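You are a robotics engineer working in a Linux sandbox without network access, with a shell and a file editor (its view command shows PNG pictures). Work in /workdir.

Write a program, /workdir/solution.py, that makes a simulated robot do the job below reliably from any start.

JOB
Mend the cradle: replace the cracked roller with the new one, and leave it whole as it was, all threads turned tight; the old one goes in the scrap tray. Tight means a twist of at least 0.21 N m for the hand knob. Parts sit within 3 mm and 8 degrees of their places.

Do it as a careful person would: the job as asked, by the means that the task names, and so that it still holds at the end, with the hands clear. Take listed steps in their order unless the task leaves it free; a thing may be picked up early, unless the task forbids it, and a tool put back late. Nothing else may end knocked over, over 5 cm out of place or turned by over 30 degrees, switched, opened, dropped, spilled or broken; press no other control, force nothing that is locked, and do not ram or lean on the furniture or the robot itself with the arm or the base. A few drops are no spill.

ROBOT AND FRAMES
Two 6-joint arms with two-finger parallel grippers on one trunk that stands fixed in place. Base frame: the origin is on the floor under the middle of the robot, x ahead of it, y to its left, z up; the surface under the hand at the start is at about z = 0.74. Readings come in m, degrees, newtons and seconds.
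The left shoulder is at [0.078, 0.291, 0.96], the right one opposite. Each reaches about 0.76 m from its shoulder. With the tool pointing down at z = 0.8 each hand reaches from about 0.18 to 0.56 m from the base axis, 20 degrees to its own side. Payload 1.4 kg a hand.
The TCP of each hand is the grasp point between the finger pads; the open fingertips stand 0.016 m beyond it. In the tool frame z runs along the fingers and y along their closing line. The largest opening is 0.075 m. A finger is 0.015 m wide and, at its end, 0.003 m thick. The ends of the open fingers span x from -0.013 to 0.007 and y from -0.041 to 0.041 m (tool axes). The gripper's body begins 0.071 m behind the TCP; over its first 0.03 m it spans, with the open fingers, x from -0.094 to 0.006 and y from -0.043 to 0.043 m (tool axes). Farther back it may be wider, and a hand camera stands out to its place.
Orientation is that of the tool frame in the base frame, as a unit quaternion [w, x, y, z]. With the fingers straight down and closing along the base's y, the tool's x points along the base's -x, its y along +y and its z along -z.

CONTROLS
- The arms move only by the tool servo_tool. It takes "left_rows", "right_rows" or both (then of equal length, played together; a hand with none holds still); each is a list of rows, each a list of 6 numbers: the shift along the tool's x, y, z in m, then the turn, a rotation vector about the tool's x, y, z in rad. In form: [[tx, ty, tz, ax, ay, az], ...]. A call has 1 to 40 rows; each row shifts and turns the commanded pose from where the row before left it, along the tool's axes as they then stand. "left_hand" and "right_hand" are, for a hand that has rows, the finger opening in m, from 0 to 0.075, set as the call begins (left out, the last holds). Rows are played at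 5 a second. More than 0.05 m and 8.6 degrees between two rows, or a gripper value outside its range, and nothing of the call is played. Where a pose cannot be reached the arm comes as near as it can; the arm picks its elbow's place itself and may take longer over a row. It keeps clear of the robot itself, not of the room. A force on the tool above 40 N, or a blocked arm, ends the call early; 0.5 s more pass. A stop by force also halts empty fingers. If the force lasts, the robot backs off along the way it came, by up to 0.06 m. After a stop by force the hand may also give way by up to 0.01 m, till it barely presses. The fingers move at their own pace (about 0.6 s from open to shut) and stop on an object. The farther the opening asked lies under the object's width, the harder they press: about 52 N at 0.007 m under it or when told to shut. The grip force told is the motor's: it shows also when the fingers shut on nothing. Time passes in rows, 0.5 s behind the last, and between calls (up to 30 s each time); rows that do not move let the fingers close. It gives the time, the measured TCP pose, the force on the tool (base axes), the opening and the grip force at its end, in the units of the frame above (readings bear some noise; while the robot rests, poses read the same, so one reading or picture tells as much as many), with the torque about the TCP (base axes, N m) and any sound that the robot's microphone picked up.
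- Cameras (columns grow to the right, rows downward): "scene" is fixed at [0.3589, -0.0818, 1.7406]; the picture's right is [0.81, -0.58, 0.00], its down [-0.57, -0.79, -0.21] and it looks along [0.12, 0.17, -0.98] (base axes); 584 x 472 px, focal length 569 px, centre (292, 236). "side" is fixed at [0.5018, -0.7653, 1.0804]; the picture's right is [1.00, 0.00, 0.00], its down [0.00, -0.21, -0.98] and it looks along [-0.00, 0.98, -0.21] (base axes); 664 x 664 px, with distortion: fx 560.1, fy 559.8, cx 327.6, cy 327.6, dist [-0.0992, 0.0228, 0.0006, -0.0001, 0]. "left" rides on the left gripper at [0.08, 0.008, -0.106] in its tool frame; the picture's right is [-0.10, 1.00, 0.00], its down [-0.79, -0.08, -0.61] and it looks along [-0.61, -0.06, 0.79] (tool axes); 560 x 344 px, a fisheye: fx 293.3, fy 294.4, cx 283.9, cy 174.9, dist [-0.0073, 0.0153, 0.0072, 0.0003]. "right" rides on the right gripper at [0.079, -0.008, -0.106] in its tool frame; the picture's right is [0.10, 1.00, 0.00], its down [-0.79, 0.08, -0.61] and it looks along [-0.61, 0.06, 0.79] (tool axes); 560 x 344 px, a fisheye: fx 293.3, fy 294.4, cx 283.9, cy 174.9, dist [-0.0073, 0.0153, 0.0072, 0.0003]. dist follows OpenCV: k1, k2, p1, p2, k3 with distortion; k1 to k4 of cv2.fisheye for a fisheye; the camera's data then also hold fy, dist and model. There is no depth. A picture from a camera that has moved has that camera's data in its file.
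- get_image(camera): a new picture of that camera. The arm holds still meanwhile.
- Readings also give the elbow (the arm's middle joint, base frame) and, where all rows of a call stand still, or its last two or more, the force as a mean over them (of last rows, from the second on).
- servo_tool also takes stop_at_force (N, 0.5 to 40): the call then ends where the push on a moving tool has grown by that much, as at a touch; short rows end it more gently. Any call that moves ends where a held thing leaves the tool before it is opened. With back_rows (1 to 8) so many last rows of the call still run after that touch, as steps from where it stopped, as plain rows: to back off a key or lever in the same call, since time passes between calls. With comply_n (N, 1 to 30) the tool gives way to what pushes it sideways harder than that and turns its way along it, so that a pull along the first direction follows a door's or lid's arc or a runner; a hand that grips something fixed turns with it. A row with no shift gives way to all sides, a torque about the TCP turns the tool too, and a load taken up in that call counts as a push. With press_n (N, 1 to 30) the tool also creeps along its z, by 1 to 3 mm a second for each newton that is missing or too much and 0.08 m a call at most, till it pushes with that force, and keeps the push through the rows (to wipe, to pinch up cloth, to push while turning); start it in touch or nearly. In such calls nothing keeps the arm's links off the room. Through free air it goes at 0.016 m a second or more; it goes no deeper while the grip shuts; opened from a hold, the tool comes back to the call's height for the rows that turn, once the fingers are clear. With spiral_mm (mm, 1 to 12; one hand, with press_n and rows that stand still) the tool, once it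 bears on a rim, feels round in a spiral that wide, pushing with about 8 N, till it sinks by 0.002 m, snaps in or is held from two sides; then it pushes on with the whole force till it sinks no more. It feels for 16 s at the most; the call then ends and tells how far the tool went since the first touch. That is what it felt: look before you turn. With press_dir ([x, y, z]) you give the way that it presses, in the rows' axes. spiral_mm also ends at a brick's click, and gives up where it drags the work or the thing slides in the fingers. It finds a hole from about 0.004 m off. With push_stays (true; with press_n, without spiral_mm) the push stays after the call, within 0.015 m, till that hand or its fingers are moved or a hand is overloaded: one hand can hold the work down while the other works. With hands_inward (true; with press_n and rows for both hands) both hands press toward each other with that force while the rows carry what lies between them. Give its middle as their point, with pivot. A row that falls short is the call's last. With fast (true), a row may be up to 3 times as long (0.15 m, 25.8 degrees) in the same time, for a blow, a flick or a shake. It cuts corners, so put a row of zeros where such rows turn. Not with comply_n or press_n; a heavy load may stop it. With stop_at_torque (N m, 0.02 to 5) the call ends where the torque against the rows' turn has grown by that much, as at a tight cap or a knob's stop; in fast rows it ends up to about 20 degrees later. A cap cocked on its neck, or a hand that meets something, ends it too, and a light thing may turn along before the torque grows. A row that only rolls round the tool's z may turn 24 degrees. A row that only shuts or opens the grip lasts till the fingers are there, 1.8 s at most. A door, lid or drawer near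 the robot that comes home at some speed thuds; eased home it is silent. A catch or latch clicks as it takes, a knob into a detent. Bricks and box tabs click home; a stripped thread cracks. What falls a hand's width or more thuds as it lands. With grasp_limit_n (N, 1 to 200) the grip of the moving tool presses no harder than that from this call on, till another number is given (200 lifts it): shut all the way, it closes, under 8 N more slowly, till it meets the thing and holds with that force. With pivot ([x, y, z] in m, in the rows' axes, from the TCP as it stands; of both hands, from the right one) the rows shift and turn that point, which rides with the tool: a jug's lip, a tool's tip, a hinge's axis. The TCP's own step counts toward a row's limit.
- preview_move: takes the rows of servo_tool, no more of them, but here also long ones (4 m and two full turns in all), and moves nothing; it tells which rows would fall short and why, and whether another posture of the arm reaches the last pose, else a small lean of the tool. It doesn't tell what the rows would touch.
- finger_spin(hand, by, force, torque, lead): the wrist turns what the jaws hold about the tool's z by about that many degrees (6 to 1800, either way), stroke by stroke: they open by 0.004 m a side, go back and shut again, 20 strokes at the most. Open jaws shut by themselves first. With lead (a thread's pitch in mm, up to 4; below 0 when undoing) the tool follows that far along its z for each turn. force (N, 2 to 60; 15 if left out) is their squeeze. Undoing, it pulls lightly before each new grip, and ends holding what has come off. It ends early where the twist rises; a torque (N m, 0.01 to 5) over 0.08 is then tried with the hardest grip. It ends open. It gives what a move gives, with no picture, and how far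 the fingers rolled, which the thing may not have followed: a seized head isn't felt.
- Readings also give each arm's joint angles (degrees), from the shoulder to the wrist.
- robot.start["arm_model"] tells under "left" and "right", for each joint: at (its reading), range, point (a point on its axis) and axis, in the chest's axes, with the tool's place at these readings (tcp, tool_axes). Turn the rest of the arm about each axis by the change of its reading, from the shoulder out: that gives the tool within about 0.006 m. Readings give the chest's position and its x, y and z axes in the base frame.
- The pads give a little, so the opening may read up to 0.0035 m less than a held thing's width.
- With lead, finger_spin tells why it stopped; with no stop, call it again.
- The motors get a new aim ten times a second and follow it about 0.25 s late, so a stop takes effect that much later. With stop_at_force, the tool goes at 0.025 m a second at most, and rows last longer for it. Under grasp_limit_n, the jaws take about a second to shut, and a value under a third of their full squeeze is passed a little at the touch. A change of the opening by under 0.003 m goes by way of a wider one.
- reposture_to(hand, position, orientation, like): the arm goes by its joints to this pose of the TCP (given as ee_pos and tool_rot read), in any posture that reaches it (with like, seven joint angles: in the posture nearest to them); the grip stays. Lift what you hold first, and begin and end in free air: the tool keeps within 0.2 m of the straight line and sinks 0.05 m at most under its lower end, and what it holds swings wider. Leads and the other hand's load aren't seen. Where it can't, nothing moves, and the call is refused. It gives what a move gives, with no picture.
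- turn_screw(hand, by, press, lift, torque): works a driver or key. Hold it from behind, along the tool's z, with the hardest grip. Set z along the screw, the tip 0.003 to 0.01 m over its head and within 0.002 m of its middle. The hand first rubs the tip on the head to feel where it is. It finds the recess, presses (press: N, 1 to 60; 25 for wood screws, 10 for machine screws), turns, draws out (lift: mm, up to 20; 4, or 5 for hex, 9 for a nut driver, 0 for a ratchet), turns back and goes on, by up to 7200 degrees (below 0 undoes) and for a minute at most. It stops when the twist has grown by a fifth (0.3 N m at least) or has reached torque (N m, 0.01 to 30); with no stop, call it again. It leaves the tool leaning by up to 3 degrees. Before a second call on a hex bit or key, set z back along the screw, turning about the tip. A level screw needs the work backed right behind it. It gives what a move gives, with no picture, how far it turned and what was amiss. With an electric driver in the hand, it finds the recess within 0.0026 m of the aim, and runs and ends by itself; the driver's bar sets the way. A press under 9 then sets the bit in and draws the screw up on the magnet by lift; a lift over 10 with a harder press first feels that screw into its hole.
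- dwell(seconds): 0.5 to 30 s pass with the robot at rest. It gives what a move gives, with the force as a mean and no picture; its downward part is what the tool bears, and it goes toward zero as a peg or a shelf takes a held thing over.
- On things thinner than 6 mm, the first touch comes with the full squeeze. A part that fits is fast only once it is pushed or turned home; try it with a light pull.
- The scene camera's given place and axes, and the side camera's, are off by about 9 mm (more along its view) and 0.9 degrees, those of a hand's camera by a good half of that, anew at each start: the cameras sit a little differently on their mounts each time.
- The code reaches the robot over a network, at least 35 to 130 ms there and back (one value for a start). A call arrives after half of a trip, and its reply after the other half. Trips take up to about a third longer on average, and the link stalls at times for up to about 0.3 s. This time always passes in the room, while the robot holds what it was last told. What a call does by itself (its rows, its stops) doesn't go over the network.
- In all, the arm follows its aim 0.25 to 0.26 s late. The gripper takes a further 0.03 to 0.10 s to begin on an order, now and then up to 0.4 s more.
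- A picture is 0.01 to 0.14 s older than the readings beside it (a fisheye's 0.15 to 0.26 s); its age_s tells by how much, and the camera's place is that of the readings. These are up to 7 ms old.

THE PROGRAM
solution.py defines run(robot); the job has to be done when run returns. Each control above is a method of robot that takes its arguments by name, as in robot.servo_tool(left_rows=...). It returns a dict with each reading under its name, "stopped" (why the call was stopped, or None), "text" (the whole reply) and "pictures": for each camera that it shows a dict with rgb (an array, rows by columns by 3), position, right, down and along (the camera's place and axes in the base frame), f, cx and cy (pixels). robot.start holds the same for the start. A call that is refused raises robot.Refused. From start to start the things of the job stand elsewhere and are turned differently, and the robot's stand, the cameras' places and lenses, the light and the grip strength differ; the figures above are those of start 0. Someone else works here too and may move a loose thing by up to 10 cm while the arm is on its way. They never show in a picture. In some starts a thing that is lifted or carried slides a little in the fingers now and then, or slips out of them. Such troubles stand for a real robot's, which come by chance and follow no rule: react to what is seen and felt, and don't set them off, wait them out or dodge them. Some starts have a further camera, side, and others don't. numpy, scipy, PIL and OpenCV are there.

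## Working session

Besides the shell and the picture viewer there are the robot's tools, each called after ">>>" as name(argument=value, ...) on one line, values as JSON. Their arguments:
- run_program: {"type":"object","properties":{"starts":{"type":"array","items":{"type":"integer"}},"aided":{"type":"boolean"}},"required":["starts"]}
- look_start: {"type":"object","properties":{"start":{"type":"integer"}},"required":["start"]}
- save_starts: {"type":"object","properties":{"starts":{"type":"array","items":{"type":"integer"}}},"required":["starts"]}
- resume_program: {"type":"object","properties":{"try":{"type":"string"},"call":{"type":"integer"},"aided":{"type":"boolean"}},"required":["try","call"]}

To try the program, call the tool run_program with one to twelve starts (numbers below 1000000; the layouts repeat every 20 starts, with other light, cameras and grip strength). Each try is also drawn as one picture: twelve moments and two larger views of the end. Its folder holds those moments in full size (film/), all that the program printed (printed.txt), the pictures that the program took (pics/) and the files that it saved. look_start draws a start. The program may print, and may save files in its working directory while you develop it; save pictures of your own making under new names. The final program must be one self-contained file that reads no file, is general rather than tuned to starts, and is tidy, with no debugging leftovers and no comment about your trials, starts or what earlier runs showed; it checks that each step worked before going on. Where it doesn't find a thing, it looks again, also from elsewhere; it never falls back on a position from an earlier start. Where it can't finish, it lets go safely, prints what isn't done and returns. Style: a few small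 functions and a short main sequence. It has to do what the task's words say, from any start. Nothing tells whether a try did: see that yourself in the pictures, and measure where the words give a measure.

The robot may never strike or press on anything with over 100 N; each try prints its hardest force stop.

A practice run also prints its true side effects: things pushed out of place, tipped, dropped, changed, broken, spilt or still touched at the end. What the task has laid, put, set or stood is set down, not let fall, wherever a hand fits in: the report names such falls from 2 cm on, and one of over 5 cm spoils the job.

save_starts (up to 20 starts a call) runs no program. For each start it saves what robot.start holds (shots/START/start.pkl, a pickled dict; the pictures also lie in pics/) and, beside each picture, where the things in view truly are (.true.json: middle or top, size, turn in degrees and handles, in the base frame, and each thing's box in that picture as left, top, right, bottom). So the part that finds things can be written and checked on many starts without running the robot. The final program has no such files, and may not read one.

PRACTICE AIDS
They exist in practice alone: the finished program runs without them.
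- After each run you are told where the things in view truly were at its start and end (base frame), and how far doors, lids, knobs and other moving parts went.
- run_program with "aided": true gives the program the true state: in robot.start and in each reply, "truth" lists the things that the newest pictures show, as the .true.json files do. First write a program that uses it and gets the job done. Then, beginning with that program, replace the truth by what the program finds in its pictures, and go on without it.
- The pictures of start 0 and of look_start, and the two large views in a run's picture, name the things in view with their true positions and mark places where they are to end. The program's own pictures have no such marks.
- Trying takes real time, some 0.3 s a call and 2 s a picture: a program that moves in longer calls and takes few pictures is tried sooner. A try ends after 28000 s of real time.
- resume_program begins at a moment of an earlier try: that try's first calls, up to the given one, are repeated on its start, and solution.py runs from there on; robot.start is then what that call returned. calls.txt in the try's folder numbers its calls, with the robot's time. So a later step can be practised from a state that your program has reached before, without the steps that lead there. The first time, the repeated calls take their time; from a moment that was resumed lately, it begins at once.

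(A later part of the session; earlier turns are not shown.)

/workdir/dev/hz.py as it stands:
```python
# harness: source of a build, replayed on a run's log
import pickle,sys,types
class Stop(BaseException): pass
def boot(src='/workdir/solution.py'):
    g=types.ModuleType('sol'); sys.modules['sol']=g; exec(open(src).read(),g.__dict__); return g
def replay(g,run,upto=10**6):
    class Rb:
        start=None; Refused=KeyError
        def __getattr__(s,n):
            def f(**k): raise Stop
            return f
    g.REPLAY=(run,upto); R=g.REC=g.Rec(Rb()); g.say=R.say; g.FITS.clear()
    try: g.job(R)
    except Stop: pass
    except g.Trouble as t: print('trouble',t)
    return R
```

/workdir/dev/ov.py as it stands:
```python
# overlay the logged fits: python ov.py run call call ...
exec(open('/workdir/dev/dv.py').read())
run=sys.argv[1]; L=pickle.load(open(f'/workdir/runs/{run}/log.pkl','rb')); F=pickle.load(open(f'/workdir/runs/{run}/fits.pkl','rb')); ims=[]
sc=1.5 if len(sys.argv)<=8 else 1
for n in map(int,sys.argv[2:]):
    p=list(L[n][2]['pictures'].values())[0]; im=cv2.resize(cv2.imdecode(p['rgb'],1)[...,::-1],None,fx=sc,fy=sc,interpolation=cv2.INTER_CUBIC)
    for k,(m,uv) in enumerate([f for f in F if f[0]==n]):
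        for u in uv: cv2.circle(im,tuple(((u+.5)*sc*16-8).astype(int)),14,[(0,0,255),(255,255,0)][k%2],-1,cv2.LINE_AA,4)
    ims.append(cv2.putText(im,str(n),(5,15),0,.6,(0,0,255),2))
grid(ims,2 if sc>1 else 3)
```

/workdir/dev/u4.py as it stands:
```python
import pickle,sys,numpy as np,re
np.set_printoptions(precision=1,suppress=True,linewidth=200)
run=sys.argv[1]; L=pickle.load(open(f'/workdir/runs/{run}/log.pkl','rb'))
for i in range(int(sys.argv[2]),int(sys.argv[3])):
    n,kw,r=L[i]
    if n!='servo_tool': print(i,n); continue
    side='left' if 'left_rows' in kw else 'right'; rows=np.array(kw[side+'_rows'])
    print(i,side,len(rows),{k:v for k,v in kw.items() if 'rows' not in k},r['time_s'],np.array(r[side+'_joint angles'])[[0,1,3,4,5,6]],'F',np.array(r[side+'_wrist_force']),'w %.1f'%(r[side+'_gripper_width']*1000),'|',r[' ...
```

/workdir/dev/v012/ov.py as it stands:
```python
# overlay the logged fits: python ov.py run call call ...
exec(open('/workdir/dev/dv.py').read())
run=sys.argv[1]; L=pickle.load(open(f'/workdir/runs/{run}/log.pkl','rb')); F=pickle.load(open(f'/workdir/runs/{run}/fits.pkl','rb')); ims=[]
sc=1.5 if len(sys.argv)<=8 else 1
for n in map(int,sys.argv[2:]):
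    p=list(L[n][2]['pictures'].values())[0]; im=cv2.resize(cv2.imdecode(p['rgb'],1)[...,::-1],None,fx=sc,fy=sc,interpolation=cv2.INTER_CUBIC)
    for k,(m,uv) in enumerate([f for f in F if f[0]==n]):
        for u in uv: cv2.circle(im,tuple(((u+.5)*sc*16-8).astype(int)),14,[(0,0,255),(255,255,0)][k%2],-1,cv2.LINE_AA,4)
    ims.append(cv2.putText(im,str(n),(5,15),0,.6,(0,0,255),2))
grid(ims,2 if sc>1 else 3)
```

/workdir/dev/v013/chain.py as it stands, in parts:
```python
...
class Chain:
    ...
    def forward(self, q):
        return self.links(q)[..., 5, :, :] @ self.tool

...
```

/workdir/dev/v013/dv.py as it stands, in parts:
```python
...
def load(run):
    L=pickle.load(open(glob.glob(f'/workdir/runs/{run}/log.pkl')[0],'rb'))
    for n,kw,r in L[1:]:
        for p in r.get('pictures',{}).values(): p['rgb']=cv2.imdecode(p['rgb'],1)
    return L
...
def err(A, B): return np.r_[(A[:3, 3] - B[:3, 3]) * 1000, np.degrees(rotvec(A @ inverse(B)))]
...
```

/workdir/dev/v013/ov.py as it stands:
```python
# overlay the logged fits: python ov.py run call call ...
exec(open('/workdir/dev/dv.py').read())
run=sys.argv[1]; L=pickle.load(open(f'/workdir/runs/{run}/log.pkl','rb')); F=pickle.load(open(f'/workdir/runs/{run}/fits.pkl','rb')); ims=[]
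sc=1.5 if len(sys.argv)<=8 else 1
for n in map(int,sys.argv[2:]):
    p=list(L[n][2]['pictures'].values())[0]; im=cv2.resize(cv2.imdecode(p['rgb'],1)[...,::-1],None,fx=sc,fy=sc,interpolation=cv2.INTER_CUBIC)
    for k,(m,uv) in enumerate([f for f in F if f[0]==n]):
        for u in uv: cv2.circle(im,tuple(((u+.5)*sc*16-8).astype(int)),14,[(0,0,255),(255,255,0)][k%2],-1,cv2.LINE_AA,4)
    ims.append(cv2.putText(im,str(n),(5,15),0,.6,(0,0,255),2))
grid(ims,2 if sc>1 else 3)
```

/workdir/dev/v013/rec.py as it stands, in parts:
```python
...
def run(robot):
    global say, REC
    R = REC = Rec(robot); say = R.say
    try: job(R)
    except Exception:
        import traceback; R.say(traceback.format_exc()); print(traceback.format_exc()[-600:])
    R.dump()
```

>>> run_program(starts=[0,1,2,3,7,8,9,11,12,13,14,17], aided=true)

```text
start 0: the program ran to its end; ended at 134 s after 48 calls; force stops 0; side effects: none; picture: runs/016_start0/film.png
truly, at the start (base frame, m): roller cradle middle [0.475, 0.062, 0.775], turned -28.0 degrees; roller middle [0.426, 0.088, 0.782], turned -28.0 degrees; roller middle [0.745, -0.065, 0.764], turned -24.0 degrees; roller middle [0.524, 0.035, 0.782], turned -28.0 degrees; keeper frame middle [0.475, 0.062, 0.807], turned -28.0 degrees; hand knob middle [0.385, 0.11, 0.806], turned -28.0 degrees; hand knob middle [0.565, 0.013, 0.806], turned -28.0 degrees; cracked roller middle [0.475, 0.062, 0.782], turned -28.0 degrees; turn scrap top [0.322, 0.246, 0.744], turned -60.0 degrees; scrap tray middle [0.322, 0.246, 0.757], turned -60.0 degrees
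truly, at the end (base frame, m): roller cradle middle [0.475, 0.062, 0.775], turned -28.0 degrees; roller middle [0.426, 0.088, 0.782], turned -28.0 degrees; roller middle [0.811, -0.076, 0.764], turned 179.0 degrees; roller middle [0.524, 0.035, 0.782], turned -28.0 degrees; keeper frame middle [0.475, 0.062, 0.807], turned -28.0 degrees; hand knob middle [0.385, 0.11, 0.806], turned -28.0 degrees; hand knob middle [0.565, 0.013, 0.806], turned -28.0 degrees; cracked roller middle [0.475, 0.062, 0.782], turned -28.0 degrees; turn scrap top [0.322, 0.246, 0.744], turned -60.0 degrees; scrap tray middle [0.322, 0.246, 0.757], turned -60.0 degrees
  attempt(bench, lay_new_roller_ready)
    ~~~~~~~^^^^^^^^^^^^^^^^^^^^^^^^^^^^^
  File "solution.py", line 1450, in attempt
    return step(bench, *arguments)
  File "solution.py", line 1388, in lay_new_roller_ready
    bring_near(bench, bench.new, goals)
    ~~~~~~~~~~^^^^^^^^^^^^^^^^^^^^^^^^^
  File "solution.py", line 1192, in bring_near
    hand, grasp = best_of(picks, f"reach the {thing.name}")
                  ~~~~~~~^^^^^^^^^^^^^^^^^^^^^^^^^^^^^^^^^^
  File "solution.py", line 982, in best_of
    raise Trouble(f"no hand can {what}")
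<run_path>.Trouble: no hand can reach the new roller

start 1: the program ran to its end; ended at 1641 s after 758 calls; force stops 0; side effects: none; picture: runs/016_start1/film.png
truly, at the start (base frame, m): roller cradle middle [0.479, 0.114, 0.775], turned -22.0 degrees; roller middle [0.427, 0.134, 0.782], turned -22.0 degrees; roller middle [0.586, -0.117, 0.764], turned -137.0 degrees; roller middle [0.53, 0.093, 0.782], turned -22.0 degrees; keeper frame middle [0.479, 0.114, 0.807], turned -22.0 degrees; hand knob middle [0.384, 0.152, 0.806], turned -22.0 degrees; hand knob middle [0.573, 0.076, 0.806], turned -22.0 degrees; cracked roller middle [0.479, 0.114, 0.782], turned -22.0 degrees; turn scrap top [0.264, 0.291, 0.744], turned -84.0 degrees; scrap tray middle [0.264, 0.291, 0.757], turned -84.0 degrees; roller leaflet middle [0.681, 0.311, 0.873], turned -36.0 degrees
truly, at the end (base frame, m): roller cradle middle [0.479, 0.113, 0.775], turned -22.0 degrees; roller middle [0.428, 0.134, 0.782], turned -22.0 degrees; roller middle [0.479, 0.114, 0.782], turned -22.0 degrees; roller middle [0.531, 0.092, 0.782], turned -22.0 degrees; keeper frame middle [0.478, 0.113, 0.807], turned -22.0 degrees; hand knob middle [0.384, 0.151, 0.806], turned 7.0 degrees; hand knob middle [0.574, 0.075, 0.806], turned 46.0 degrees; cracked roller middle [0.277, 0.292, 0.768], turned 96.0 degrees; turn scrap top [0.264, 0.291, 0.744], turned -84.0 degrees; scrap tray middle [0.264, 0.291, 0.757], turned -84.0 degrees

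start 2: the program ran to its end; ended at 222 s after 79 calls; force stops 0; side effects: none; picture: runs/016_start2/film.png
truly, at the start (base frame, m): roller cradle middle [0.443, -0.042, 0.775], turned -1.0 degrees; roller middle [0.387, -0.041, 0.782], turned -1.0 degrees; roller middle [0.742, -0.207, 0.767], turned -145.0 degrees; roller middle [0.499, -0.043, 0.782], turned -1.0 degrees; keeper frame middle [0.443, -0.042, 0.807], turned -1.0 degrees; hand knob middle [0.341, -0.04, 0.806], turned -1.0 degrees; hand knob middle [0.545, -0.044, 0.806], turned -1.0 degrees; cracked roller middle [0.443, -0.042, 0.782], turned -1.0 degrees; turn scrap top [0.301, 0.195, 0.744], turned -51.0 degrees; scrap tray middle [0.301, 0.195, 0.757], turned -51.0 degrees; roller leaflet middle [0.674, 0.199, 0.873], turned -34.0 degrees
truly, at the end (base frame, m): roller cradle middle [0.443, -0.042, 0.775], turned -1.0 degrees; roller middle [0.387, -0.041, 0.782], turned -1.0 degrees; roller middle [0.742, -0.207, 0.767], turned -145.0 degrees; roller middle [0.499, -0.043, 0.782], turned -1.0 degrees; keeper frame middle [0.443, -0.042, 0.807], turned -1.0 degrees; hand knob middle [0.341, -0.04, 0.806], turned -1.0 degrees; hand knob middle [0.545, -0.044, 0.806], turned -1.0 degrees; cracked roller middle [0.443, -0.042, 0.782], turned -1.0 degrees; turn scrap top [0.301, 0.195, 0.744], turned -51.0 degrees; scrap tray middle [0.301, 0.195, 0.757], turned -51.0 degrees; roller leaflet middle [0.674, 0.199, 0.873], turned -34.0 degrees
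 1535, in run
    try: job(R)
         ~~~^^^
  File "solution.py", line 1459, in job
    attempt(bench, get_ready)
    ~~~~~~~^^^^^^^^^^^^^^^^^^
  File "solution.py", line 1450, in attempt
    return step(bench, *arguments)
  File "solution.py", line 1350, in get_ready
    bench.hands = [arm for arm in hands if calibrate(bench, arm)]
                                           ~~~~~~~~~^^^^^^^^^^^^
  File "solution.py", line 1102, in calibrate
    raise Trouble(f"the {arm.side} hand's pictures of the cradle do not agree")
<run_path>.Trouble: the left hand's pictures of the cradle do not agree

start 3: the program ran to its end; ended at 1537 s after 753 calls; force stops 0; side effects: turn cradle is still touched; picture: runs/016_start3/film.png
truly, at the start (base frame, m): roller cradle middle [0.498, 0.052, 0.775], turned -7.0 degrees; roller middle [0.442, 0.059, 0.782], turned -7.0 degrees; roller middle [0.755, -0.112, 0.767], turned 85.0 degrees; roller middle [0.553, 0.045, 0.782], turned -7.0 degrees; keeper frame middle [0.498, 0.052, 0.807], turned -7.0 degrees; hand knob middle [0.396, 0.065, 0.806], turned -7.0 degrees; hand knob middle [0.599, 0.039, 0.806], turned -7.0 degrees; cracked roller middle [0.498, 0.052, 0.782], turned -7.0 degrees; turn scrap top [0.23, 0.396, 0.744], turned -67.0 degrees; scrap tray middle [0.23, 0.396, 0.757], turned -67.0 degrees; spares tray middle [0.677, -0.129, 0.746], turned -30.0 degrees
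truly, at the end (base frame, m): roller cradle middle [0.498, 0.052, 0.775], turned -7.0 degrees; roller middle [0.443, 0.059, 0.782], turned -7.0 degrees; roller middle [0.498, 0.051, 0.782], turned -7.0 degrees; roller middle [0.554, 0.044, 0.782], turned -7.0 degrees; keeper frame middle [0.499, 0.051, 0.807], turned -7.0 degrees; hand knob middle [0.397, 0.065, 0.806], turned 96.0 degrees; hand knob middle [0.642, 0.072, 0.748], turned -158.0 degrees; cracked roller middle [0.27, 0.405, 0.768], turned -67.0 degrees; turn scrap top [0.254, 0.403, 0.744], turned -68.0 degrees; spares tray middle [0.677, -0.129, 0.746], turned -30.0 degrees; roller leaflet middle [0.773, 0.293, 0.873], turned -34.0 degrees
 run
    try: job(R)
         ~~~^^^
  File "solution.py", line 1469, in job
    attempt(bench, screw_on, knob)
    ~~~~~~~^^^^^^^^^^^^^^^^^^^^^^^
  File "solution.py", line 1450, in attempt
    return step(bench, *arguments)
  File "solution.py", line 1342, in screw_on
    tighten(bench, knob, strokes)
    ~~~~~~~^^^^^^^^^^^^^^^^^^^^^^
  File "solution.py", line 1321, in tighten
    check_grip(arm, knob)
    ~~~~~~~~~~^^^^^^^^^^^
  File "solution.py", line 809, in check_grip
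    raise Trouble(f"the fingers are not on the {thing.name}")
<run_path>.Trouble: the fingers are not on the hand knob

start 7: the program ran to its end; ended at 1166 s after 571 calls; force stops 0; side effects: none; picture: runs/016_start7/film.png
truly, at the start (base frame, m): roller cradle middle [0.467, -0.368, 0.775], turned -81.0 degrees; roller middle [0.458, -0.312, 0.782], turned -81.0 degrees; roller middle [0.5, -0.654, 0.764], turned -80.0 degrees; roller middle [0.475, -0.423, 0.782], turned -81.0 degrees; keeper frame middle [0.467, -0.368, 0.807], turned -81.0 degrees; hand knob middle [0.451, -0.267, 0.806], turned -81.0 degrees; hand knob middle [0.482, -0.468, 0.806], turned -81.0 degrees; cracked roller middle [0.467, -0.368, 0.782], turned -81.0 degrees; turn scrap top [0.46, 0.079, 0.744], turned -108.0 degrees; scrap tray middle [0.46, 0.079, 0.757], turned -108.0 degrees; spares tray middle [0.44, -0.565, 0.746], turned -90.0 degrees
truly, at the end (base frame, m): roller cradle middle [0.466, -0.368, 0.775], turned -81.0 degrees; roller middle [0.458, -0.313, 0.782], turned -81.0 degrees; roller middle [0.467, -0.368, 0.782], turned -81.0 degrees; roller middle [0.475, -0.424, 0.782], turned -81.0 degrees; keeper frame middle [0.465, -0.367, 0.807], turned -81.0 degrees; hand knob middle [0.451, -0.267, 0.806], turned 56.0 degrees; hand knob middle [0.482, -0.469, 0.806], turned 61.0 degrees; cracked roller middle [0.478, 0.102, 0.768], turned -108.0 degrees; turn scrap top [0.46, 0.08, 0.744], turned -108.0 degrees; spares tray middle [0.44, -0.565, 0.746], turned -90.0 degrees

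start 8: the program ran to its end; ended at 1418 s after 669 calls; force stops 0; side effects: none; picture: runs/016_start8/film.png
truly, at the start (base frame, m): roller cradle middle [0.479, 0.087, 0.775], turned -34.0 degrees; roller middle [0.433, 0.118, 0.782], turned -34.0 degrees; roller middle [0.644, -0.086, 0.764], turned 77.0 degrees; roller middle [0.526, 0.055, 0.782], turned -34.0 degrees; keeper frame middle [0.479, 0.087, 0.807], turned -34.0 degrees; hand knob middle [0.395, 0.144, 0.806], turned -34.0 degrees; hand knob middle [0.564, 0.03, 0.806], turned -34.0 degrees; cracked roller middle [0.479, 0.087, 0.782], turned -34.0 degrees; turn scrap top [0.26, 0.225, 0.744], turned -39.0 degrees; scrap tray middle [0.26, 0.225, 0.757], turned -39.0 degrees; roller leaflet middle [0.732, 0.175, 0.873], turned -50.0 degrees
truly, at the end (base frame, m): roller cradle middle [0.479, 0.087, 0.775], turned -34.0 degrees; roller middle [0.434, 0.118, 0.782], turned -34.0 degrees; roller middle [0.48, 0.087, 0.782], turned 146.0 degrees; roller middle [0.526, 0.055, 0.782], turned -34.0 degrees; keeper frame middle [0.48, 0.086, 0.807], turned -34.0 degrees; hand knob middle [0.395, 0.144, 0.806], turned 80.0 degrees; hand knob middle [0.655, -0.077, 0.748], turned 148.0 degrees; cracked roller middle [0.27, 0.217, 0.768], turned 141.0 degrees; turn scrap top [0.26, 0.225, 0.744], turned -39.0 degrees; roller leaflet middle [0.732, 0.175, 0.873], turned -50.0 degrees; spares tray middle [0.718, -0.236, 0.746], turned -57.0 degrees; scrap tray middle [0.26, 0.225, 0.757], turned -39.0 degrees
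^^^^
  File "solution.py", line 1320, in tighten
    arm.follow(arc(arm, knob_axis(knob), strokes.tilt, now, now - step, 8, -PITCH * step / 360))
    ~~~~~~~~~~^^^^^^^^^^^^^^^^^^^^^^^^^^^^^^^^^^^^^^^^^^^^^^^^^^^^^^^^^^^^^^^^^^^^^^^^^^^^^^^^^^
  File "solution.py", line 205, in follow
    self.play(aims, **options)
    ~~~~~~~~~^^^^^^^^^^^^^^^^^
  File "solution.py", line 189, in play
    raise Trouble(f"the {self.side} arm {reply['stopped'] or 'fell short'}")
<run_path>.Trouble: the left arm stopped in row 8 (left hand): the held thing left the tool; the commanded pose is now the measured one

start 9: the program ran to its end; ended at 814 s after 389 calls; force stops 0; side effects: none; picture: runs/016_start9/film.png
truly, at the start (base frame, m): roller cradle middle [0.504, 0.057, 0.775], turned -24.0 degrees; roller middle [0.453, 0.08, 0.782], turned -24.0 degrees; roller middle [0.746, -0.235, 0.767], turned -168.0 degrees; roller middle [0.556, 0.035, 0.782], turned -24.0 degrees; keeper frame middle [0.504, 0.057, 0.807], turned -24.0 degrees; hand knob middle [0.411, 0.098, 0.806], turned -24.0 degrees; hand knob middle [0.598, 0.016, 0.806], turned -24.0 degrees; cracked roller middle [0.504, 0.057, 0.782], turned -24.0 degrees; turn scrap top [0.269, 0.165, 0.744], turned -51.0 degrees; scrap tray middle [0.269, 0.165, 0.757], turned -51.0 degrees
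truly, at the end (base frame, m): roller cradle middle [0.504, 0.057, 0.775], turned -24.0 degrees; roller middle [0.452, 0.08, 0.782], turned -24.0 degrees; roller middle [0.746, -0.235, 0.767], turned -168.0 degrees; roller middle [0.555, 0.035, 0.782], turned -24.0 degrees; keeper frame middle [0.504, 0.057, 0.807], turned -24.0 degrees; hand knob middle [0.304, 0.022, 0.748], turned 136.0 degrees; hand knob middle [0.499, -0.116, 0.748], turned 32.0 degrees; cracked roller middle [0.504, 0.057, 0.782], turned -24.0 degrees; turn scrap top [0.269, 0.165, 0.744], turned -51.0 degrees
ine 992, in plan_aside
    way, place = best_of(np.array([picks[hand, grasp] + costs + strain(
                 ~~~~~~~^^^^^^^^^^^^^^^^^^^^^^^^^^^^^^^^^^^^^^^^^^^^^^^
        bench, bench.hands[hand], places @ thing.grasps[grasp], thing.opening) for hand, grasp in ways]),
        ^^^^^^^^^^^^^^^^^^^^^^^^^^^^^^^^^^^^^^^^^^^^^^^^^^^^^^^^^^^^^^^^^^^^^^^^^^^^^^^^^^^^^^^^^^^^^^^^^
        f"put the {thing.name} aside")
        ^^^^^^^^^^^^^^^^^^^^^^^^^^^^^^
  File "solution.py", line 982, in best_of
    raise Trouble(f"no hand can {what}")
<run_path>.Trouble: no hand can put the keeper frame aside

start 11: the program ran to its end; ended at 1500 s after 588 calls; force stops 0; side effects: none; picture: runs/016_start11/film.png
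truly, at the start (base frame, m): roller cradle middle [0.505, 0.021, 0.775], turned -11.0 degrees; roller middle [0.45, 0.032, 0.782], turned -11.0 degrees; roller middle [0.6, -0.257, 0.767], turned 83.0 degrees; roller middle [0.56, 0.011, 0.782], turned -11.0 degrees; keeper frame middle [0.505, 0.021, 0.807], turned -11.0 degrees; hand knob middle [0.405, 0.04, 0.806], turned -11.0 degrees; hand knob middle [0.605, 0.002, 0.806], turned -11.0 degrees; cracked roller middle [0.505, 0.021, 0.782], turned -11.0 degrees; turn scrap top [0.275, 0.192, 0.744], turned -23.0 degrees; scrap tray middle [0.275, 0.192, 0.757], turned -23.0 degrees; roller leaflet middle [0.638, 0.278, 0.873], turned -44.0 degrees
truly, at the end (base frame, m): roller cradle middle [0.505, 0.021, 0.775], turned -11.0 degrees; roller middle [0.45, 0.032, 0.782], turned -11.0 degrees; roller middle [0.6, -0.257, 0.767], turned 83.0 degrees; roller middle [0.56, 0.011, 0.782], turned -11.0 degrees; keeper frame middle [0.354, 0.517, 0.755], turned 45.0 degrees; hand knob middle [0.324, 0.017, 0.748], turned -102.0 degrees; hand knob middle [0.568, -0.143, 0.748], turned -23.0 degrees; cracked roller middle [0.507, 0.026, 0.8], turned -12.0 degrees; turn scrap top [0.275, 0.192, 0.744], turned -23.0 degrees
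n.py", line 1535, in run
    try: job(R)
         ~~~^^^
  File "solution.py", line 1465, in job
    attempt(bench, scrap_old_roller)
    ~~~~~~~^^^^^^^^^^^^^^^^^^^^^^^^^
  File "solution.py", line 1449, in attempt
    recover(bench)
    ~~~~~~~^^^^^^^
  File "solution.py", line 1440, in recover
    bench.survey()
    ~~~~~~~~~~~~^^
  File "solution.py", line 912, in survey
    seek(self, lost[0], lost)
    ~~~~^^^^^^^^^^^^^^^^^^^^^
  File "solution.py", line 1122, in seek
    raise Trouble(f"the {thing.name} is nowhere to be seen")
<run_path>.Trouble: the cracked roller is nowhere to be seen

start 12: the program ran to its end; ended at 1962 s after 991 calls; force stops 0; side effects: none; picture: runs/016_start12/film.png
truly, at the start (base frame, m): roller cradle middle [0.493, 0.039, 0.775], turned -9.0 degrees; roller middle [0.438, 0.048, 0.782], turned -9.0 degrees; roller middle [0.785, -0.209, 0.767], turned -130.0 degrees; roller middle [0.549, 0.031, 0.782], turned -9.0 degrees; keeper frame middle [0.493, 0.039, 0.807], turned -9.0 degrees; hand knob middle [0.392, 0.055, 0.806], turned -9.0 degrees; hand knob middle [0.594, 0.024, 0.806], turned -9.0 degrees; cracked roller middle [0.493, 0.039, 0.782], turned -9.0 degrees; turn scrap top [0.258, 0.178, 0.744], turned -55.0 degrees; scrap tray middle [0.258, 0.178, 0.757], turned -55.0 degrees
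truly, at the end (base frame, m): roller cradle middle [0.494, 0.04, 0.775], turned -9.0 degrees; roller middle [0.438, 0.049, 0.782], turned -9.0 degrees; roller middle [0.494, 0.039, 0.782], turned 171.0 degrees; roller middle [0.549, 0.031, 0.782], turned -9.0 degrees; keeper frame middle [0.494, 0.04, 0.807], turned -9.0 degrees; hand knob middle [0.393, 0.056, 0.806], turned -5.0 degrees; hand knob middle [0.595, 0.024, 0.806], turned -5.0 degrees; cracked roller middle [0.268, 0.168, 0.768], turned -55.0 degrees; turn scrap top [0.258, 0.177, 0.744], turned -56.0 degrees

start 13: the program ran to its end; ended at 422 s after 217 calls; force stops 5, the hardest at 50 N; side effects: turn knob1 is still touched; picture: runs/016_start13/film.png
truly, at the start (base frame, m): roller cradle middle [0.511, 0.034, 0.775], turned -38.0 degrees; roller middle [0.467, 0.069, 0.782], turned -38.0 degrees; roller middle [0.657, -0.123, 0.764], turned 1.0 degrees; roller middle [0.555, 0.0, 0.782], turned -38.0 degrees; keeper frame middle [0.511, 0.034, 0.807], turned -38.0 degrees; hand knob middle [0.431, 0.098, 0.806], turned -38.0 degrees; hand knob middle [0.591, -0.029, 0.806], turned -38.0 degrees; cracked roller middle [0.511, 0.034, 0.782], turned -38.0 degrees; turn scrap top [0.3, 0.205, 0.744], turned -31.0 degrees; scrap tray middle [0.3, 0.205, 0.757], turned -31.0 degrees
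truly, at the end (base frame, m): roller cradle middle [0.453, -0.058, 0.775], turned -86.0 degrees; roller middle [0.449, -0.002, 0.782], turned -86.0 degrees; roller middle [0.651, -0.192, 0.764], turned 153.0 degrees; roller middle [0.458, -0.113, 0.782], turned 94.0 degrees; keeper frame middle [0.453, -0.058, 0.807], turned -86.0 degrees; hand knob middle [0.445, 0.044, 0.806], turned -86.0 degrees; hand knob middle [0.461, -0.16, 0.812], turned -157.0 degrees; cracked roller middle [0.453, -0.057, 0.782], turned -86.0 degrees; turn scrap top [0.3, 0.205, 0.744], turned -31.0 degrees; spares tray middle [0.789, -0.27, 0.746], turned -29.0 degrees; scrap tray middle [0.3, 0.205, 0.757], turned -31.0 degrees; roller leaflet middle [0.805, 0.126, 0.873], turned -60.0 degrees
^^^^^^^^^^^^
  File "solution.py", line 1052, in travel
    arm.follow(min(ways, key=lambda way: way[0])[1], **options)
    ~~~~~~~~~~^^^^^^^^^^^^^^^^^^^^^^^^^^^^^^^^^^^^^^^^^^^^^^^^^
  File "solution.py", line 205, in follow
    self.play(aims, **options)
    ~~~~~~~~~^^^^^^^^^^^^^^^^^
  File "solution.py", line 189, in play
    raise Trouble(f"the {self.side} arm {reply['stopped'] or 'fell short'}")
<run_path>.Trouble: the right arm stopped in row 6 (right hand): the force on the tool passed its limit at 50 N (the readings are from after the stop); the commanded pose is now the measured one

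start 14: the program ran to its end; ended at 1353 s after 703 calls; force stops 0; side effects: none; picture: runs/016_start14/film.png
truly, at the start (base frame, m): roller cradle middle [0.346, -0.278, 0.775], turned -35.0 degrees; roller middle [0.3, -0.246, 0.782], turned -35.0 degrees; roller middle [0.492, -0.592, 0.764], turned -160.0 degrees; roller middle [0.392, -0.311, 0.782], turned -35.0 degrees; keeper frame middle [0.346, -0.278, 0.807], turned -35.0 degrees; hand knob middle [0.263, -0.22, 0.806], turned -35.0 degrees; hand knob middle [0.43, -0.337, 0.806], turned -35.0 degrees; cracked roller middle [0.346, -0.278, 0.782], turned -35.0 degrees; turn scrap top [0.331, -0.029, 0.744], turned -73.0 degrees; scrap tray middle [0.331, -0.029, 0.757], turned -73.0 degrees; spares tray middle [0.341, -0.68, 0.746], turned -89.0 degrees; roller leaflet middle [0.67, -0.442, 0.873], turned -90.0 degrees
truly, at the end (base frame, m): roller cradle middle [0.347, -0.278, 0.775], turned -35.0 degrees; roller middle [0.302, -0.246, 0.782], turned -35.0 degrees; roller middle [0.348, -0.278, 0.782], turned -35.0 degrees; roller middle [0.393, -0.311, 0.782], turned -35.0 degrees; keeper frame middle [0.348, -0.278, 0.807], turned -35.0 degrees; hand knob middle [0.264, -0.219, 0.806], turned -25.0 degrees; hand knob middle [0.43, -0.337, 0.806], turned 14.0 degrees; cracked roller middle [0.335, -0.024, 0.768], turned -73.0 degrees; turn scrap top [0.331, -0.029, 0.744], turned -73.0 degrees; spares tray middle [0.341, -0.68, 0.746], turned -89.0 degrees

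start 17: the program ran to its end; ended at 1432 s after 679 calls; force stops 0; side effects: none; picture: runs/016_start17/film.png
truly, at the start (base frame, m): roller cradle middle [0.491, -0.075, 0.775], turned -39.0 degrees; roller middle [0.448, -0.039, 0.782], turned -39.0 degrees; roller middle [0.611, -0.22, 0.764], turned -51.0 degrees; roller middle [0.534, -0.111, 0.782], turned -39.0 degrees; keeper frame middle [0.491, -0.075, 0.807], turned -39.0 degrees; hand knob middle [0.412, -0.01, 0.806], turned -39.0 degrees; hand knob middle [0.57, -0.14, 0.806], turned -39.0 degrees; cracked roller middle [0.491, -0.075, 0.782], turned -39.0 degrees; turn scrap top [0.193, 0.196, 0.744], turned -74.0 degrees; scrap tray middle [0.193, 0.196, 0.757], turned -74.0 degrees; spares tray middle [0.693, -0.252, 0.746], turned -57.0 degrees
truly, at the end (base frame, m): roller cradle middle [0.491, -0.075, 0.775], turned -39.0 degrees; roller middle [0.447, -0.039, 0.782], turned -39.0 degrees; roller middle [0.492, -0.074, 0.782], turned -39.0 degrees; roller middle [0.534, -0.11, 0.782], turned -40.0 degrees; keeper frame middle [0.491, -0.074, 0.807], turned -39.0 degrees; hand knob middle [0.413, -0.01, 0.806], turned -21.0 degrees; hand knob middle [0.57, -0.14, 0.806], turned -59.0 degrees; cracked roller middle [0.243, 0.209, 0.773], turned -77.0 degrees; turn scrap top [0.222, 0.205, 0.744], turned -74.0 degrees; scrap tray middle [0.222, 0.205, 0.757], turned -74.0 degrees
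```

```bash
cd /workdir/dev; sed -i 's/print(traceback.format_exc()\[-600:\])/print(traceback.format_exc().split("\\n")[-2][-120:])/' rec.py; cp -r v013 /tmp/; mkdir -p v016; cp head.py geo.py chain.py arm.py shapes.py fitting.py things.py top.py eye.py bench.py plans.py moves.py knobs.py job.py rec.py v016/; cp ../solution.py v016/sol.py; cd ../runs; for s in 0 1 2 3 7 8 9 11 12 13 14 17; do echo "$s: $(grep TROUBLE 016_start$s/notes.txt | sed 's/TROUBLE//; s/ [0-9]*s\]/]/' | cut -c1-70 | uniq -f1 | tr '\n' ' ')"; done; grep -v -E "land|sink|travel| cal |find" 016_start0/notes.txt | head -14 | cut -c1-170; grep -E "cal" 016_start2/notes.txt | head -16 | cut -c1-130
```

```text
0: [39]  the right arm stopped in row 9 (right hand): the held thing left [45]  no hand can reach the new roller 
1: [326]  the left arm fell short [584]  the hand knob does not go into its place 
2: [15]  the left hand's pictures of the cradle do not agree 
3: [53]  the right arm stopped in row 5 (right hand): the held thing left [475]  the keeper frame is not where it was [690]  the fingers are not on the hand knob 
7: [232]  the new roller is not where it was 
8: [599]  the left arm stopped in row 5 (left hand): the held thing left  [615]  the fingers are not on the hand knob [669]  the left arm stopped in row 8 (left hand): the held thing left  
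9: [45]  the right arm fell short [383]  no hand can put the keeper frame aside 
11: [385]  the right arm stopped in row 9 (right hand): the held thing lef [438]  the cracked roller is nowhere to be seen 
12: [39]  no hand can bring the new roller nearer [426]  the new roller has slid in the fingers 
13: [203]  the right arm stopped in row 22 (right hand): the force on the  [207]  the right arm stopped in row 7 (right hand): the force on the t [214]  the right arm stopped in row 6 (right hand): the force on the t 
14: [568]  the fingers are not on the hand knob 
17: 
[0 0s] STEP get_ready
[15 45s] calib left 6 3.0 [ 0.4  -0.48  1.54 -4.48 -1.55  6.17] [ 13.93 -19.18  -8.23]
[28 85s] calib right 6 2.7 [-1.11 -0.72  0.55 -1.3  -2.68  1.67] [ 13.95 -12.84   1.57]
[28 85s]    plan put the keeper frame aside 2.6
[28 85s] STEP lay_new_roller_ready
[28 85s]    direct 5.9
[28 85s]    plan reach the new roller 4.4
[28 85s] take new roller right [ 5.32 18.36  5.91] tool z [ 0.72  0.46 -0.53] | truth-me [-13.  11.] yaw -0 foot 0.740 tilt 0
[30 95s]    look new roller 0.71 66 [-3.52 -0.96  0.21 -0.06  0.03 -0.28]
[33 100s]    look new roller 0.88 52 [-0.68  1.1  -0.77  0.12 -0.05  0.11]
[37 108s]    width 0.0294 | truth-me [4. 7.] yaw -0 foot 0.730 tilt 33
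[38 111s] STOP stopped in row 9 (right hand): the held thing left the tool; the commanded pose is now the measured one
[39 111s] TROUBLE the right arm stopped in row 9 (right hand): the held thing left the tool; the commanded pose is now the measured one
[39 111s] STEP lay_new_roller_ready
[15 45s]    cal 0.93 [ 4.56 19.95 -4.35  4.88  2.62  1.08]
[15 45s]    cal 0.95 [ 1.39 -1.25 -2.93  0.76  1.01 -0.09]
[15 45s]    cal 0.94 [ 18.75 -14.61  18.19  -2.08  -3.19   0.08]
[15 45s]    cal 0.85 [-6.23 -1.34 -2.83  0.42  0.22 -0.11]
[15 45s]    cal 0.82 [-2.34  5.28 -1.26  1.47  0.4   0.26]
[15 45s]    cal 0.86 [-5.    1.84 -1.26  0.47  1.11 -0.22]
[15 45s] calib left 6 23.0 [ 1.61 -0.71  3.01  2.69  2.61  2.07] [-36.11   8.94  -6.47]
[31 89s]    cal 0.95 [ 4.01 20.34 -4.13  5.    2.78  1.19]
[31 89s]    cal 0.94 [ 2.87 -3.24 -1.27  0.31  0.27 -0.28]
[31 89s]    cal 0.93 [ 15.   -12.7   14.51  -1.75  -2.45   0.01]
[31 89s]    cal 0.86 [-5.5  -1.61 -3.02  0.52  0.43 -0.28]
[31 89s]    cal 0.82 [-0.4   3.74 -1.23  1.09  0.26  0.27]
[31 89s]    cal 0.86 [-3.84  2.49 -1.61  0.43  1.1  -0.1 ]
[31 89s] calib left 6 19.4 [ 1.32 -1.13  3.66  2.41  2.49  1.74] [-35.41  12.02  -6.37]
[47 134s]    cal 0.96 [ 3.8  20.58 -4.14  4.9   2.81  1.05]
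[47 134s]    cal 0.95 [ 1.99 -3.17 -1.98  0.5   0.68 -0.28]
```

```bash
cd /workdir/dev; python u4.py 016_start2 3 16 0 | grep -v get_image | cut -c1-120; cat > w6.py <<'E'
from hz import *
import numpy as np
g=boot('/workdir/dev/v016/sol.py'); fj=g.fit_joints
def spy(arm,s):
    w=fj(arm,s)
    if len(s)==6:
        for q,T in s: print(np.degrees(q).round(),'res',g.err(T,arm.true.forward(q)).round(1),'raw',g.err(T,arm.told.forward(q)).round(1))
        print()
    return w
g.fit_joints=spy
replay(g,sys.argv[1],int(sys.argv[2]))
E
python w6.py 016_start2 32; python ov.py 016_start2 5 7 9 11 13 15 2>&1 | tail -1
```

```text
4 left 33 {} 23.0 [42.2 49.9 41.5 76.1 90.4 -1.1] F [-1.9  0.6  1. ] w 74.9 | 
6 left 13 {} 26.4 [32.9 63.7 28.2 81.6 73.6 -7.3] F [ 5.  -3.3  0.7] w 74.9 | 
8 left 18 {} 30.7 [ 41.1  54.7  40.5  68.1  91.3 -42.1] F [-3.   3.7 -2.1] w 74.9 | 
10 left 16 {} 34.7 [ 51.   37.5  76.8  56.9  90.5 -65.3] F [0.1 0.2 1. ] w 74.9 | 
12 left 23 {} 40.1 [ 50.2  33.6  84.8  39.3 108.6   5.4] F [-0.4 -0.5  0.6] w 74.9 | 
14 left 21 {} 45.1 [39.7 36.9 77.6 56.6 88.8 65. ] F [ 0.4 -0.4  0.9] w 74.9 | 
[42. 50. 41. 76. 90. -1.] res [ 1.4 -2.7  0.1 -0.1 -0.2 -0. ] raw [-13.9  -1.9   2.7  -4.9  -2.6  -1.1]
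[33. 64. 28. 82. 74. -7.] res [-1.5 -0.7  2.6 -0.2 -0.8 -0. ] raw [-15.4   3.8   4.   -5.2  -4.4  -0.8]
[ 41.  55.  41.  68.  91. -42.] res [ -9.5   7.8 -16.1   2.3   2.8  -0.1] raw [-23.7   9.4 -11.9  -2.4   0.2  -1.3]
[ 51.  37.  77.  57.  91. -65.] res [1.2 0.3 0.3 0.4 0.2 0. ] raw [-13.8  -6.6   2.9  -4.9  -1.3  -0.9]
[ 50.  34.  85.  39. 108.   5.] res [-0.4  0.9 -0.1 -0.2 -0.  -0.2] raw [-15.   -3.9   5.1  -4.6  -1.7  -1.4]
[40. 37. 78. 57. 89. 65.] res [ 1.1 -0.6 -0.2 -0.4 -0.9  0.2] raw [-12.3  -2.4   5.6  -5.2  -3.5  -0.8]

[42. 49. 42. 76. 88.  0.] res [ 1.5 -3.2 -0.1 -0.2 -0.3 -0.2] raw [-14.   -1.6   2.5  -5.   -2.8  -1.2]
[33. 62. 31. 80. 74. -7.] res [-0.9 -0.5  1.2 -0.1 -0.4  0. ] raw [-15.    4.9   2.1  -4.8  -3.8  -0.7]
[ 41.  54.  40.  68.  91. -42.] res [ -7.    5.7 -13.6   1.8   2.2  -0.1] raw [-21.8   8.3  -9.2  -2.7  -0.5  -1.2]
[ 51.  37.  78.  57.  91. -65.] res [2.1 0.7 0.3 0.2 0.2 0.1] raw [-13.   -5.9   2.8  -4.9  -1.4  -0.7]
[ 51.  34.  84.  40. 109.   6.] res [-0.5  0.8  0.1 -0.2  0.  -0.2] raw [-15.1  -3.9   5.1  -4.6  -1.6  -1.4]
[40. 38. 77. 56. 89. 65.] res [ 0.4 -1.2  0.1 -0.3 -1.   0.1] raw [-12.3  -2.4   5.7  -5.1  -3.5  -0.8]
```

```bash
cd /workdir/runs; grep -v -E "find|travel|land" 015_start2/notes.txt | cut -c1-150 | sed 's/\] */] /' | awk 'NR<=6 || NR>=18'; cd ../dev; python - <<'E'
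import pickle,numpy as np
np.set_printoptions(precision=1,suppress=True,linewidth=200)
L=pickle.load(open('/workdir/runs/016_start2/log.pkl','rb'))
print(np.array(L[8][1]['left_rows'])[-12:]*1000)
for i in (8,9): print(L[i][2].get('time_s'),np.array(L[i][2].get('left_ee_pos',0))*1000,L[i][2].get('left_joint angles'))
p=L[9][2]['pictures']['left']; print(p['age_s'],np.array(p['position'])*1000)
E
```

```text
[6 25s] end [476.2 -20.1 924.4] [-0.28 -0.25 -1.18  1.17 -1.    0.61] [ 41.13  54.93  37.13  70.42  91.1  -42.09]
[7 25s] a 0.32 read [476.81 -21.04 926.46] true-read [-34.04  30.94  -2.75  -3.34   4.98  -2.37] 0.237
[8 25s] a 0.94 read [479.08 -22.82 925.43] true-read [-29.19  15.02 -22.14  -0.92   1.54  -1.15] 0.219
[9 25s] a 0.91 read [475.79 -19.41 918.6 ] true-read [-20.15   7.02  -5.51  -3.01  -0.96  -1.12] 0.244
[10 25s] a 0.93 read [477.17 -20.53 920.62] true-read [-13.75   1.45   6.5   -4.37  -2.5   -1.19] 0.229
[11 25s] a 0.91 read [477.18 -20.55 920.64] true-read [-13.75   1.34   6.51  -4.35  -2.5   -1.2 ] 0.237
[23 37s] b 0.93 read [477.21 -21.47 921.29] true-read [-13.44   1.23   6.47  -4.32  -2.51  -1.22] 0.247
[24 41s] dwell [477.4 -21.4 921.2] [-0.19 -0.86  0.81 -0.75 -0.79  0.6 ]
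[25 41s] c 0.93 read [477.33 -21.71 921.44] true-read [-13.34   1.23   6.44  -4.35  -2.46  -1.26] 0.237
[26 41s] c 0.93 read [477.33 -21.81 921.55] true-read [-13.51   1.31   6.4   -4.36  -2.52  -1.22] 0.225
[29 50s] end [468.5 -12.3 889.5] [-0.33 -1.46  0.97  1.32 -0.78 -0.78]
[30 50s] d 0.93 read [468.37 -12.45 889.5 ] true-read [-13.31   1.54   4.28  -4.49  -2.35  -1.15] 0.225
[31 50s] d 0.93 read [468.4  -12.45 889.52] true-read [-13.18   1.48   4.35  -4.47  -2.37  -1.12] 0.234
[32 50s] d 0.93 read [468.42 -12.56 889.53] true-read [-13.11   1.51   4.39  -4.46  -2.35  -1.13] 0.235
[33 53s] dwell [468.7 -12.7 889.6] [-0.33 -1.39  0.85  1.3  -0.78 -0.74]
[34 53s] e 0.92 read [468.44 -12.8  889.57] true-read [-13.18   1.4    4.39  -4.46  -2.39  -1.12] 0.242
[35 55s] dwell [468.5 -12.9 889.7] [-0.3  -1.38  0.8   1.28 -0.78 -0.67]
[36 55s] e 0.92 read [468.48 -13.04 889.61] true-read [-13.21   1.47   4.41  -4.48  -2.42  -1.1 ] 0.23
[37 57s] dwell [468.6 -13.1 889.8] [-0.29 -1.38  0.79  1.27 -0.78 -0.67]
[38 57s] e 0.94 read [468.62 -13.48 889.67] true-read [-13.23   1.64   4.39  -4.46  -2.38  -1.11] 0.237
[41 65s] end [473.1 -15.2 923.1] [-0.35 -0.62  1.5   1.43 -0.73  0.64]
[42 65s] f 0.93 read [473.17 -15.52 923.51] true-read [-13.63   1.58   5.68  -4.29  -2.43  -1.17] 0.238
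[43 65s] f 0.93 read [473.18 -15.64 923.54] true-read [-13.69   1.6    5.74  -4.29  -2.45  -1.17] 0.226
[44 68s] dwell [473.2 -15.5 923.4] [-0.35 -0.65  1.48  1.4  -0.77  0.65]
[45 68s] g 0.93 read [473.21 -15.89 923.8 ] true-read [-13.69   1.57   5.66  -4.28  -2.47  -1.16] 0.24
[46 69s] dwell [473.2 -15.7 923.6] [-0.33 -0.63  1.39  1.41 -0.73  0.65]
[47 69s] g 0.94 read [473.35 -16.14 923.96] true-read [-13.69   1.69   5.74  -4.33  -2.45  -1.16] 0.234
[[ -5.7   2.9  -2.6 -45.3  -7.1 115.2]
 [ -6.    3.4  -3.2 -45.7  -3.9 114. ]
 [ -6.1   4.   -3.8 -46.   -0.7 112.8]
 [ -6.1   4.6  -4.4 -45.9   2.7 111.5]
 [  0.   -0.    0.   -0.   -0.   -0. ]
 [  1.8  -2.1   9.1   0.    0.   -0. ]
 [  0.   -0.    0.    0.    0.   -0. ]
 [  0.   -0.    0.    0.    0.   -0. ]
 [  0.   -0.    0.    0.    0.   -0. ]
 [  0.   -0.    0.    0.    0.   -0. ]
 [  0.   -0.    0.    0.    0.   -0. ]
 [  0.   -0.    0.    0.    0.   -0. ]]
30.7 [475.5 -18.2 911.1] [41.1, 54.7, 0.0, 40.5, 68.1, 91.3, -42.1]
None 0 None
0.249 [450.5  77.9 998.4]
```

```bash
cd /workdir/dev; for a in "0 36 40" "3 48 54" "11 382 387"; do set -- $a; python u4.py 016_start$1 $2 $3 0 | cut -c1-130; echo; done; cd ../runs; grep -v -E "land|sink|travel| cal |find" 016_start3/notes.txt | awk -F'[][ ]' '($2>=30 && $2<=75)' | cut -c1-150;  grep -v -E "land|sink|travel| cal " 016_start11/notes.txt | awk -F'[][ ]' '($2>=372 && $2<=392)' | cut -c1-150 | uniq -f3 | head -22; cd ../dev; python ov.py 016_start0 30 33; cp ../v/a.png ../v/b.png;  python ov.py 016_start11 377 380; python -c "
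import cv2,numpy as np
cv2.imwrite('/workdir/v/a.png',cv2.resize(np.vstack([cv2.imread('/workdir/v/b.png'),cv2.imread('/workdir/v/a.png')]),None,fx=.7,fy=.7,interpolation=cv2.INTER_AREA))"
```

```text
36 right 9 {} 107.1 [ 17.9  76.6  50.6  -6.9  75.9 -57.3] F [0.1 0.1 1.9] w 46.0 | 
37 right 2 {'right_hand': 0} 108.3 [ 18.   76.6  50.7  -8.4  76.3 -57.1] F [ 1.3 -0.2  3.2] w 29.4 | 
38 right 10 {} 110.6 [ 18.   73.2  51.6  -5.6  76.  -57.1] F [-2.4 -0.8  0.1] w 0.2 | 
39 reposture_to

48 right 8 {} 133.2 [ 8.2 88.  21.3 20.5 71.6 42.7] F [-2.7 -0.6  1.3] w 45.8 | 
49 right 2 {'right_hand': 0} 134.3 [ 8.3 87.3 22.8 19.  71.5 43.2] F [-3.4 -1.   2.2] w 34.0 | 
50 right 10 {} 136.9 [ 8.3 83.5 21.5 24.5 72.5 43.2] F [ 3.5  0.  -3.4] w 34.1 | 
51 right 8 {} 139.1 [ 8.  85.1 20.8 26.4 72.2 42.9] F [-1.  -1.2 -0.9] w 33.7 | 
52 right 8 {} 140.5 [ 7.7 83.3 21.7 23.4 70.5 41.9] F [-0.4 -0.1  0.5] w 0.0 | 
53 reposture_to

382 right 2 {'right_hand': 0} 783.6 [ 34.6  59.4  58.6  39.3  72.6 -44.6] F [1.2 0.3 6.7] w 30.6 | 
383 right 10 {} 786.5 [ 34.7  57.3  55.7  45.   73.1 -44.5] F [ 0.  -0.1 -3.5] w 30.6 | 
384 right 9 {} 788.8 [ 34.4  56.9  53.9  45.9  71.3 -44.7] F [-1.7 -1.3  3. ] w 0.1 | 
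385 reposture_to
386 right 1 {} 790.5 [ 34.1  56.8  53.9  45.9  71.2 -44.8] F [-0.2  1.6  0.2] w 0.1 | 

[31 95s]    look scrap tray 0.86 189 [-6.24  5.13 -3.6   0.19 -0.18 -0.3 ]
[33 98s]    look scrap tray 0.88 177 [-0.03  0.52 -0.59  0.06  0.07  0.01]
[41 112s]    plan put the keeper frame aside 3.4
[41 112s] STEP lay_new_roller_ready
[41 112s]    direct 9.3
[41 112s]    plan reach the new roller 7.8
[41 112s] take new roller right [-5.32 31.36  5.91] tool z [ 0.75  0.41 -0.53] | truth-me [-3. 11.] yaw 0 foot 0.736 tilt 9
[43 123s]    look new roller 0.92 49 [-3.05  2.37  7.03  0.3   3.38  0.24]
[45 126s]    look new roller 0.98 44 [ 0.98 -1.64  0.77 -0.02 -0.06 -0.23]
[49 134s]    width 0.034 | truth-me [-0. 15.] yaw 2 foot 0.737 tilt 10
[50 137s]    risen [-0.83 -2.15 -0.06 -0.75  0.61 -0.81]
[52 140s] STOP stopped in row 5 (right hand): the held thing left the tool; the commanded pose is now the measured one
[53 141s] TROUBLE the right arm stopped in row 5 (right hand): the held thing left the tool; the commanded pose is now the measured one
[53 141s] STEP lay_new_roller_ready
[59 155s]    direct 6.4
[59 155s]    plan reach the new roller 4.9
[59 155s] take new roller right [-5.32 18.36  5.91] tool z [ 0.79  0.32 -0.53] | truth-me [-3. 10.] yaw 0 foot 0.739 tilt 8
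[61 166s]    look new roller 0.90 90 [-2.09 -1.05  7.11  0.22  1.09 -0.05]
[64 171s]    look new roller 0.83 64 [ 0.25  1.75  0.22 -0.04 -0.2   0.12]
[67 176s]    width 0.0357 | truth-me [ 4. 12.] yaw 2 foot 0.736 tilt 8
[68 179s]    risen [ -9.18  -1.67 -22.75  -0.88   3.62  -0.32]
[72 186s]    hand new roller 0.80 39 [-3.    0.09  3.08  0.07 -0.76  0.06]
[72 186s]    lifted | truth-me [-1. 10.] yaw 3 foot 0.765 tilt 9
[72 186s]    plan bring the new roller nearer 4.3
[73 195s]       arrived [-7.94  5.31  0.21  0.02 -0.4   1.38]
[375 770s]    look cradle 0.87 463 [ 1.33 -0.19  0.18 -0.02 -0.82 -0.09]
[378 775s]    look cradle 0.84 490 [-2.    0.58 -0.27 -0.03  0.15  0.03]
[382 784s]    width 0.0306 | truth-me [ 6. -6.] yaw -0 foot 0.752 tilt 15
[383 786s]    risen [-2.67 -2.56 -8.5  -0.94  0.38 -0.17]
[384 789s] STOP stopped in row 9 (right hand): the held thing left the tool; the commanded pose is now the measured one
[385 790s] TROUBLE the right arm stopped in row 9 (right hand): the held thing left the tool; the commanded pose is now the measured one
[385 790s] STEP scrap_old_roller
[391 803s]    find cradle 0.03 0.85 0.94 597 | truth-me [ 4. -6.] yaw -1 foot 0.740 tilt 0
[391 803s]    find scrap tray 0.03 0.77 0.84 202 
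[391 803s]    find cracked roller 0.03 0.00 0.00 0 | truth-me [ 507. 1026.] yaw 89 foot 0.756 tilt 16
[391 803s]    find new roller 0.03 0.78 0.99 100 | truth-me [-0. -7.] yaw -0 foot 0.739 tilt 3
[391 803s]    find keeper frame 0.03 0.40 0.80 500 | truth-me [ 7. -3.] yaw -0 foot 0.740 tilt 0
[391 803s]    find hand knob 0.03 0.87 1.00 72 | truth-me [ 3. -6.] yaw 67 foot 0.740 tilt 0
[391 803s]    find hand knob 0.03 0.81 1.00 72 | truth-me [ 4. -5.] yaw -42 foot 0.740 tilt 0
[391 803s]    find cracked roller 0.4 0.13 0.00 33 | truth-me [-201.  -70.] yaw -55 foot 0.756 tilt 16Traceback (most recent call last):
  File "/workdir/dev/ov.py", line 6, in <module>
    p=list(L[n][2]['pictures'].values())[0]; im=cv2.resize(cv2.imdecode(p['rgb'],1)[...,::-1],None,fx=sc,fy=sc,interpolation=cv2.INTER_CUBIC)
      ~~~~~~~~~~~~~~~~~~~~~~~~~~~~~~~~~~^^^
IndexError: list index out of range
```

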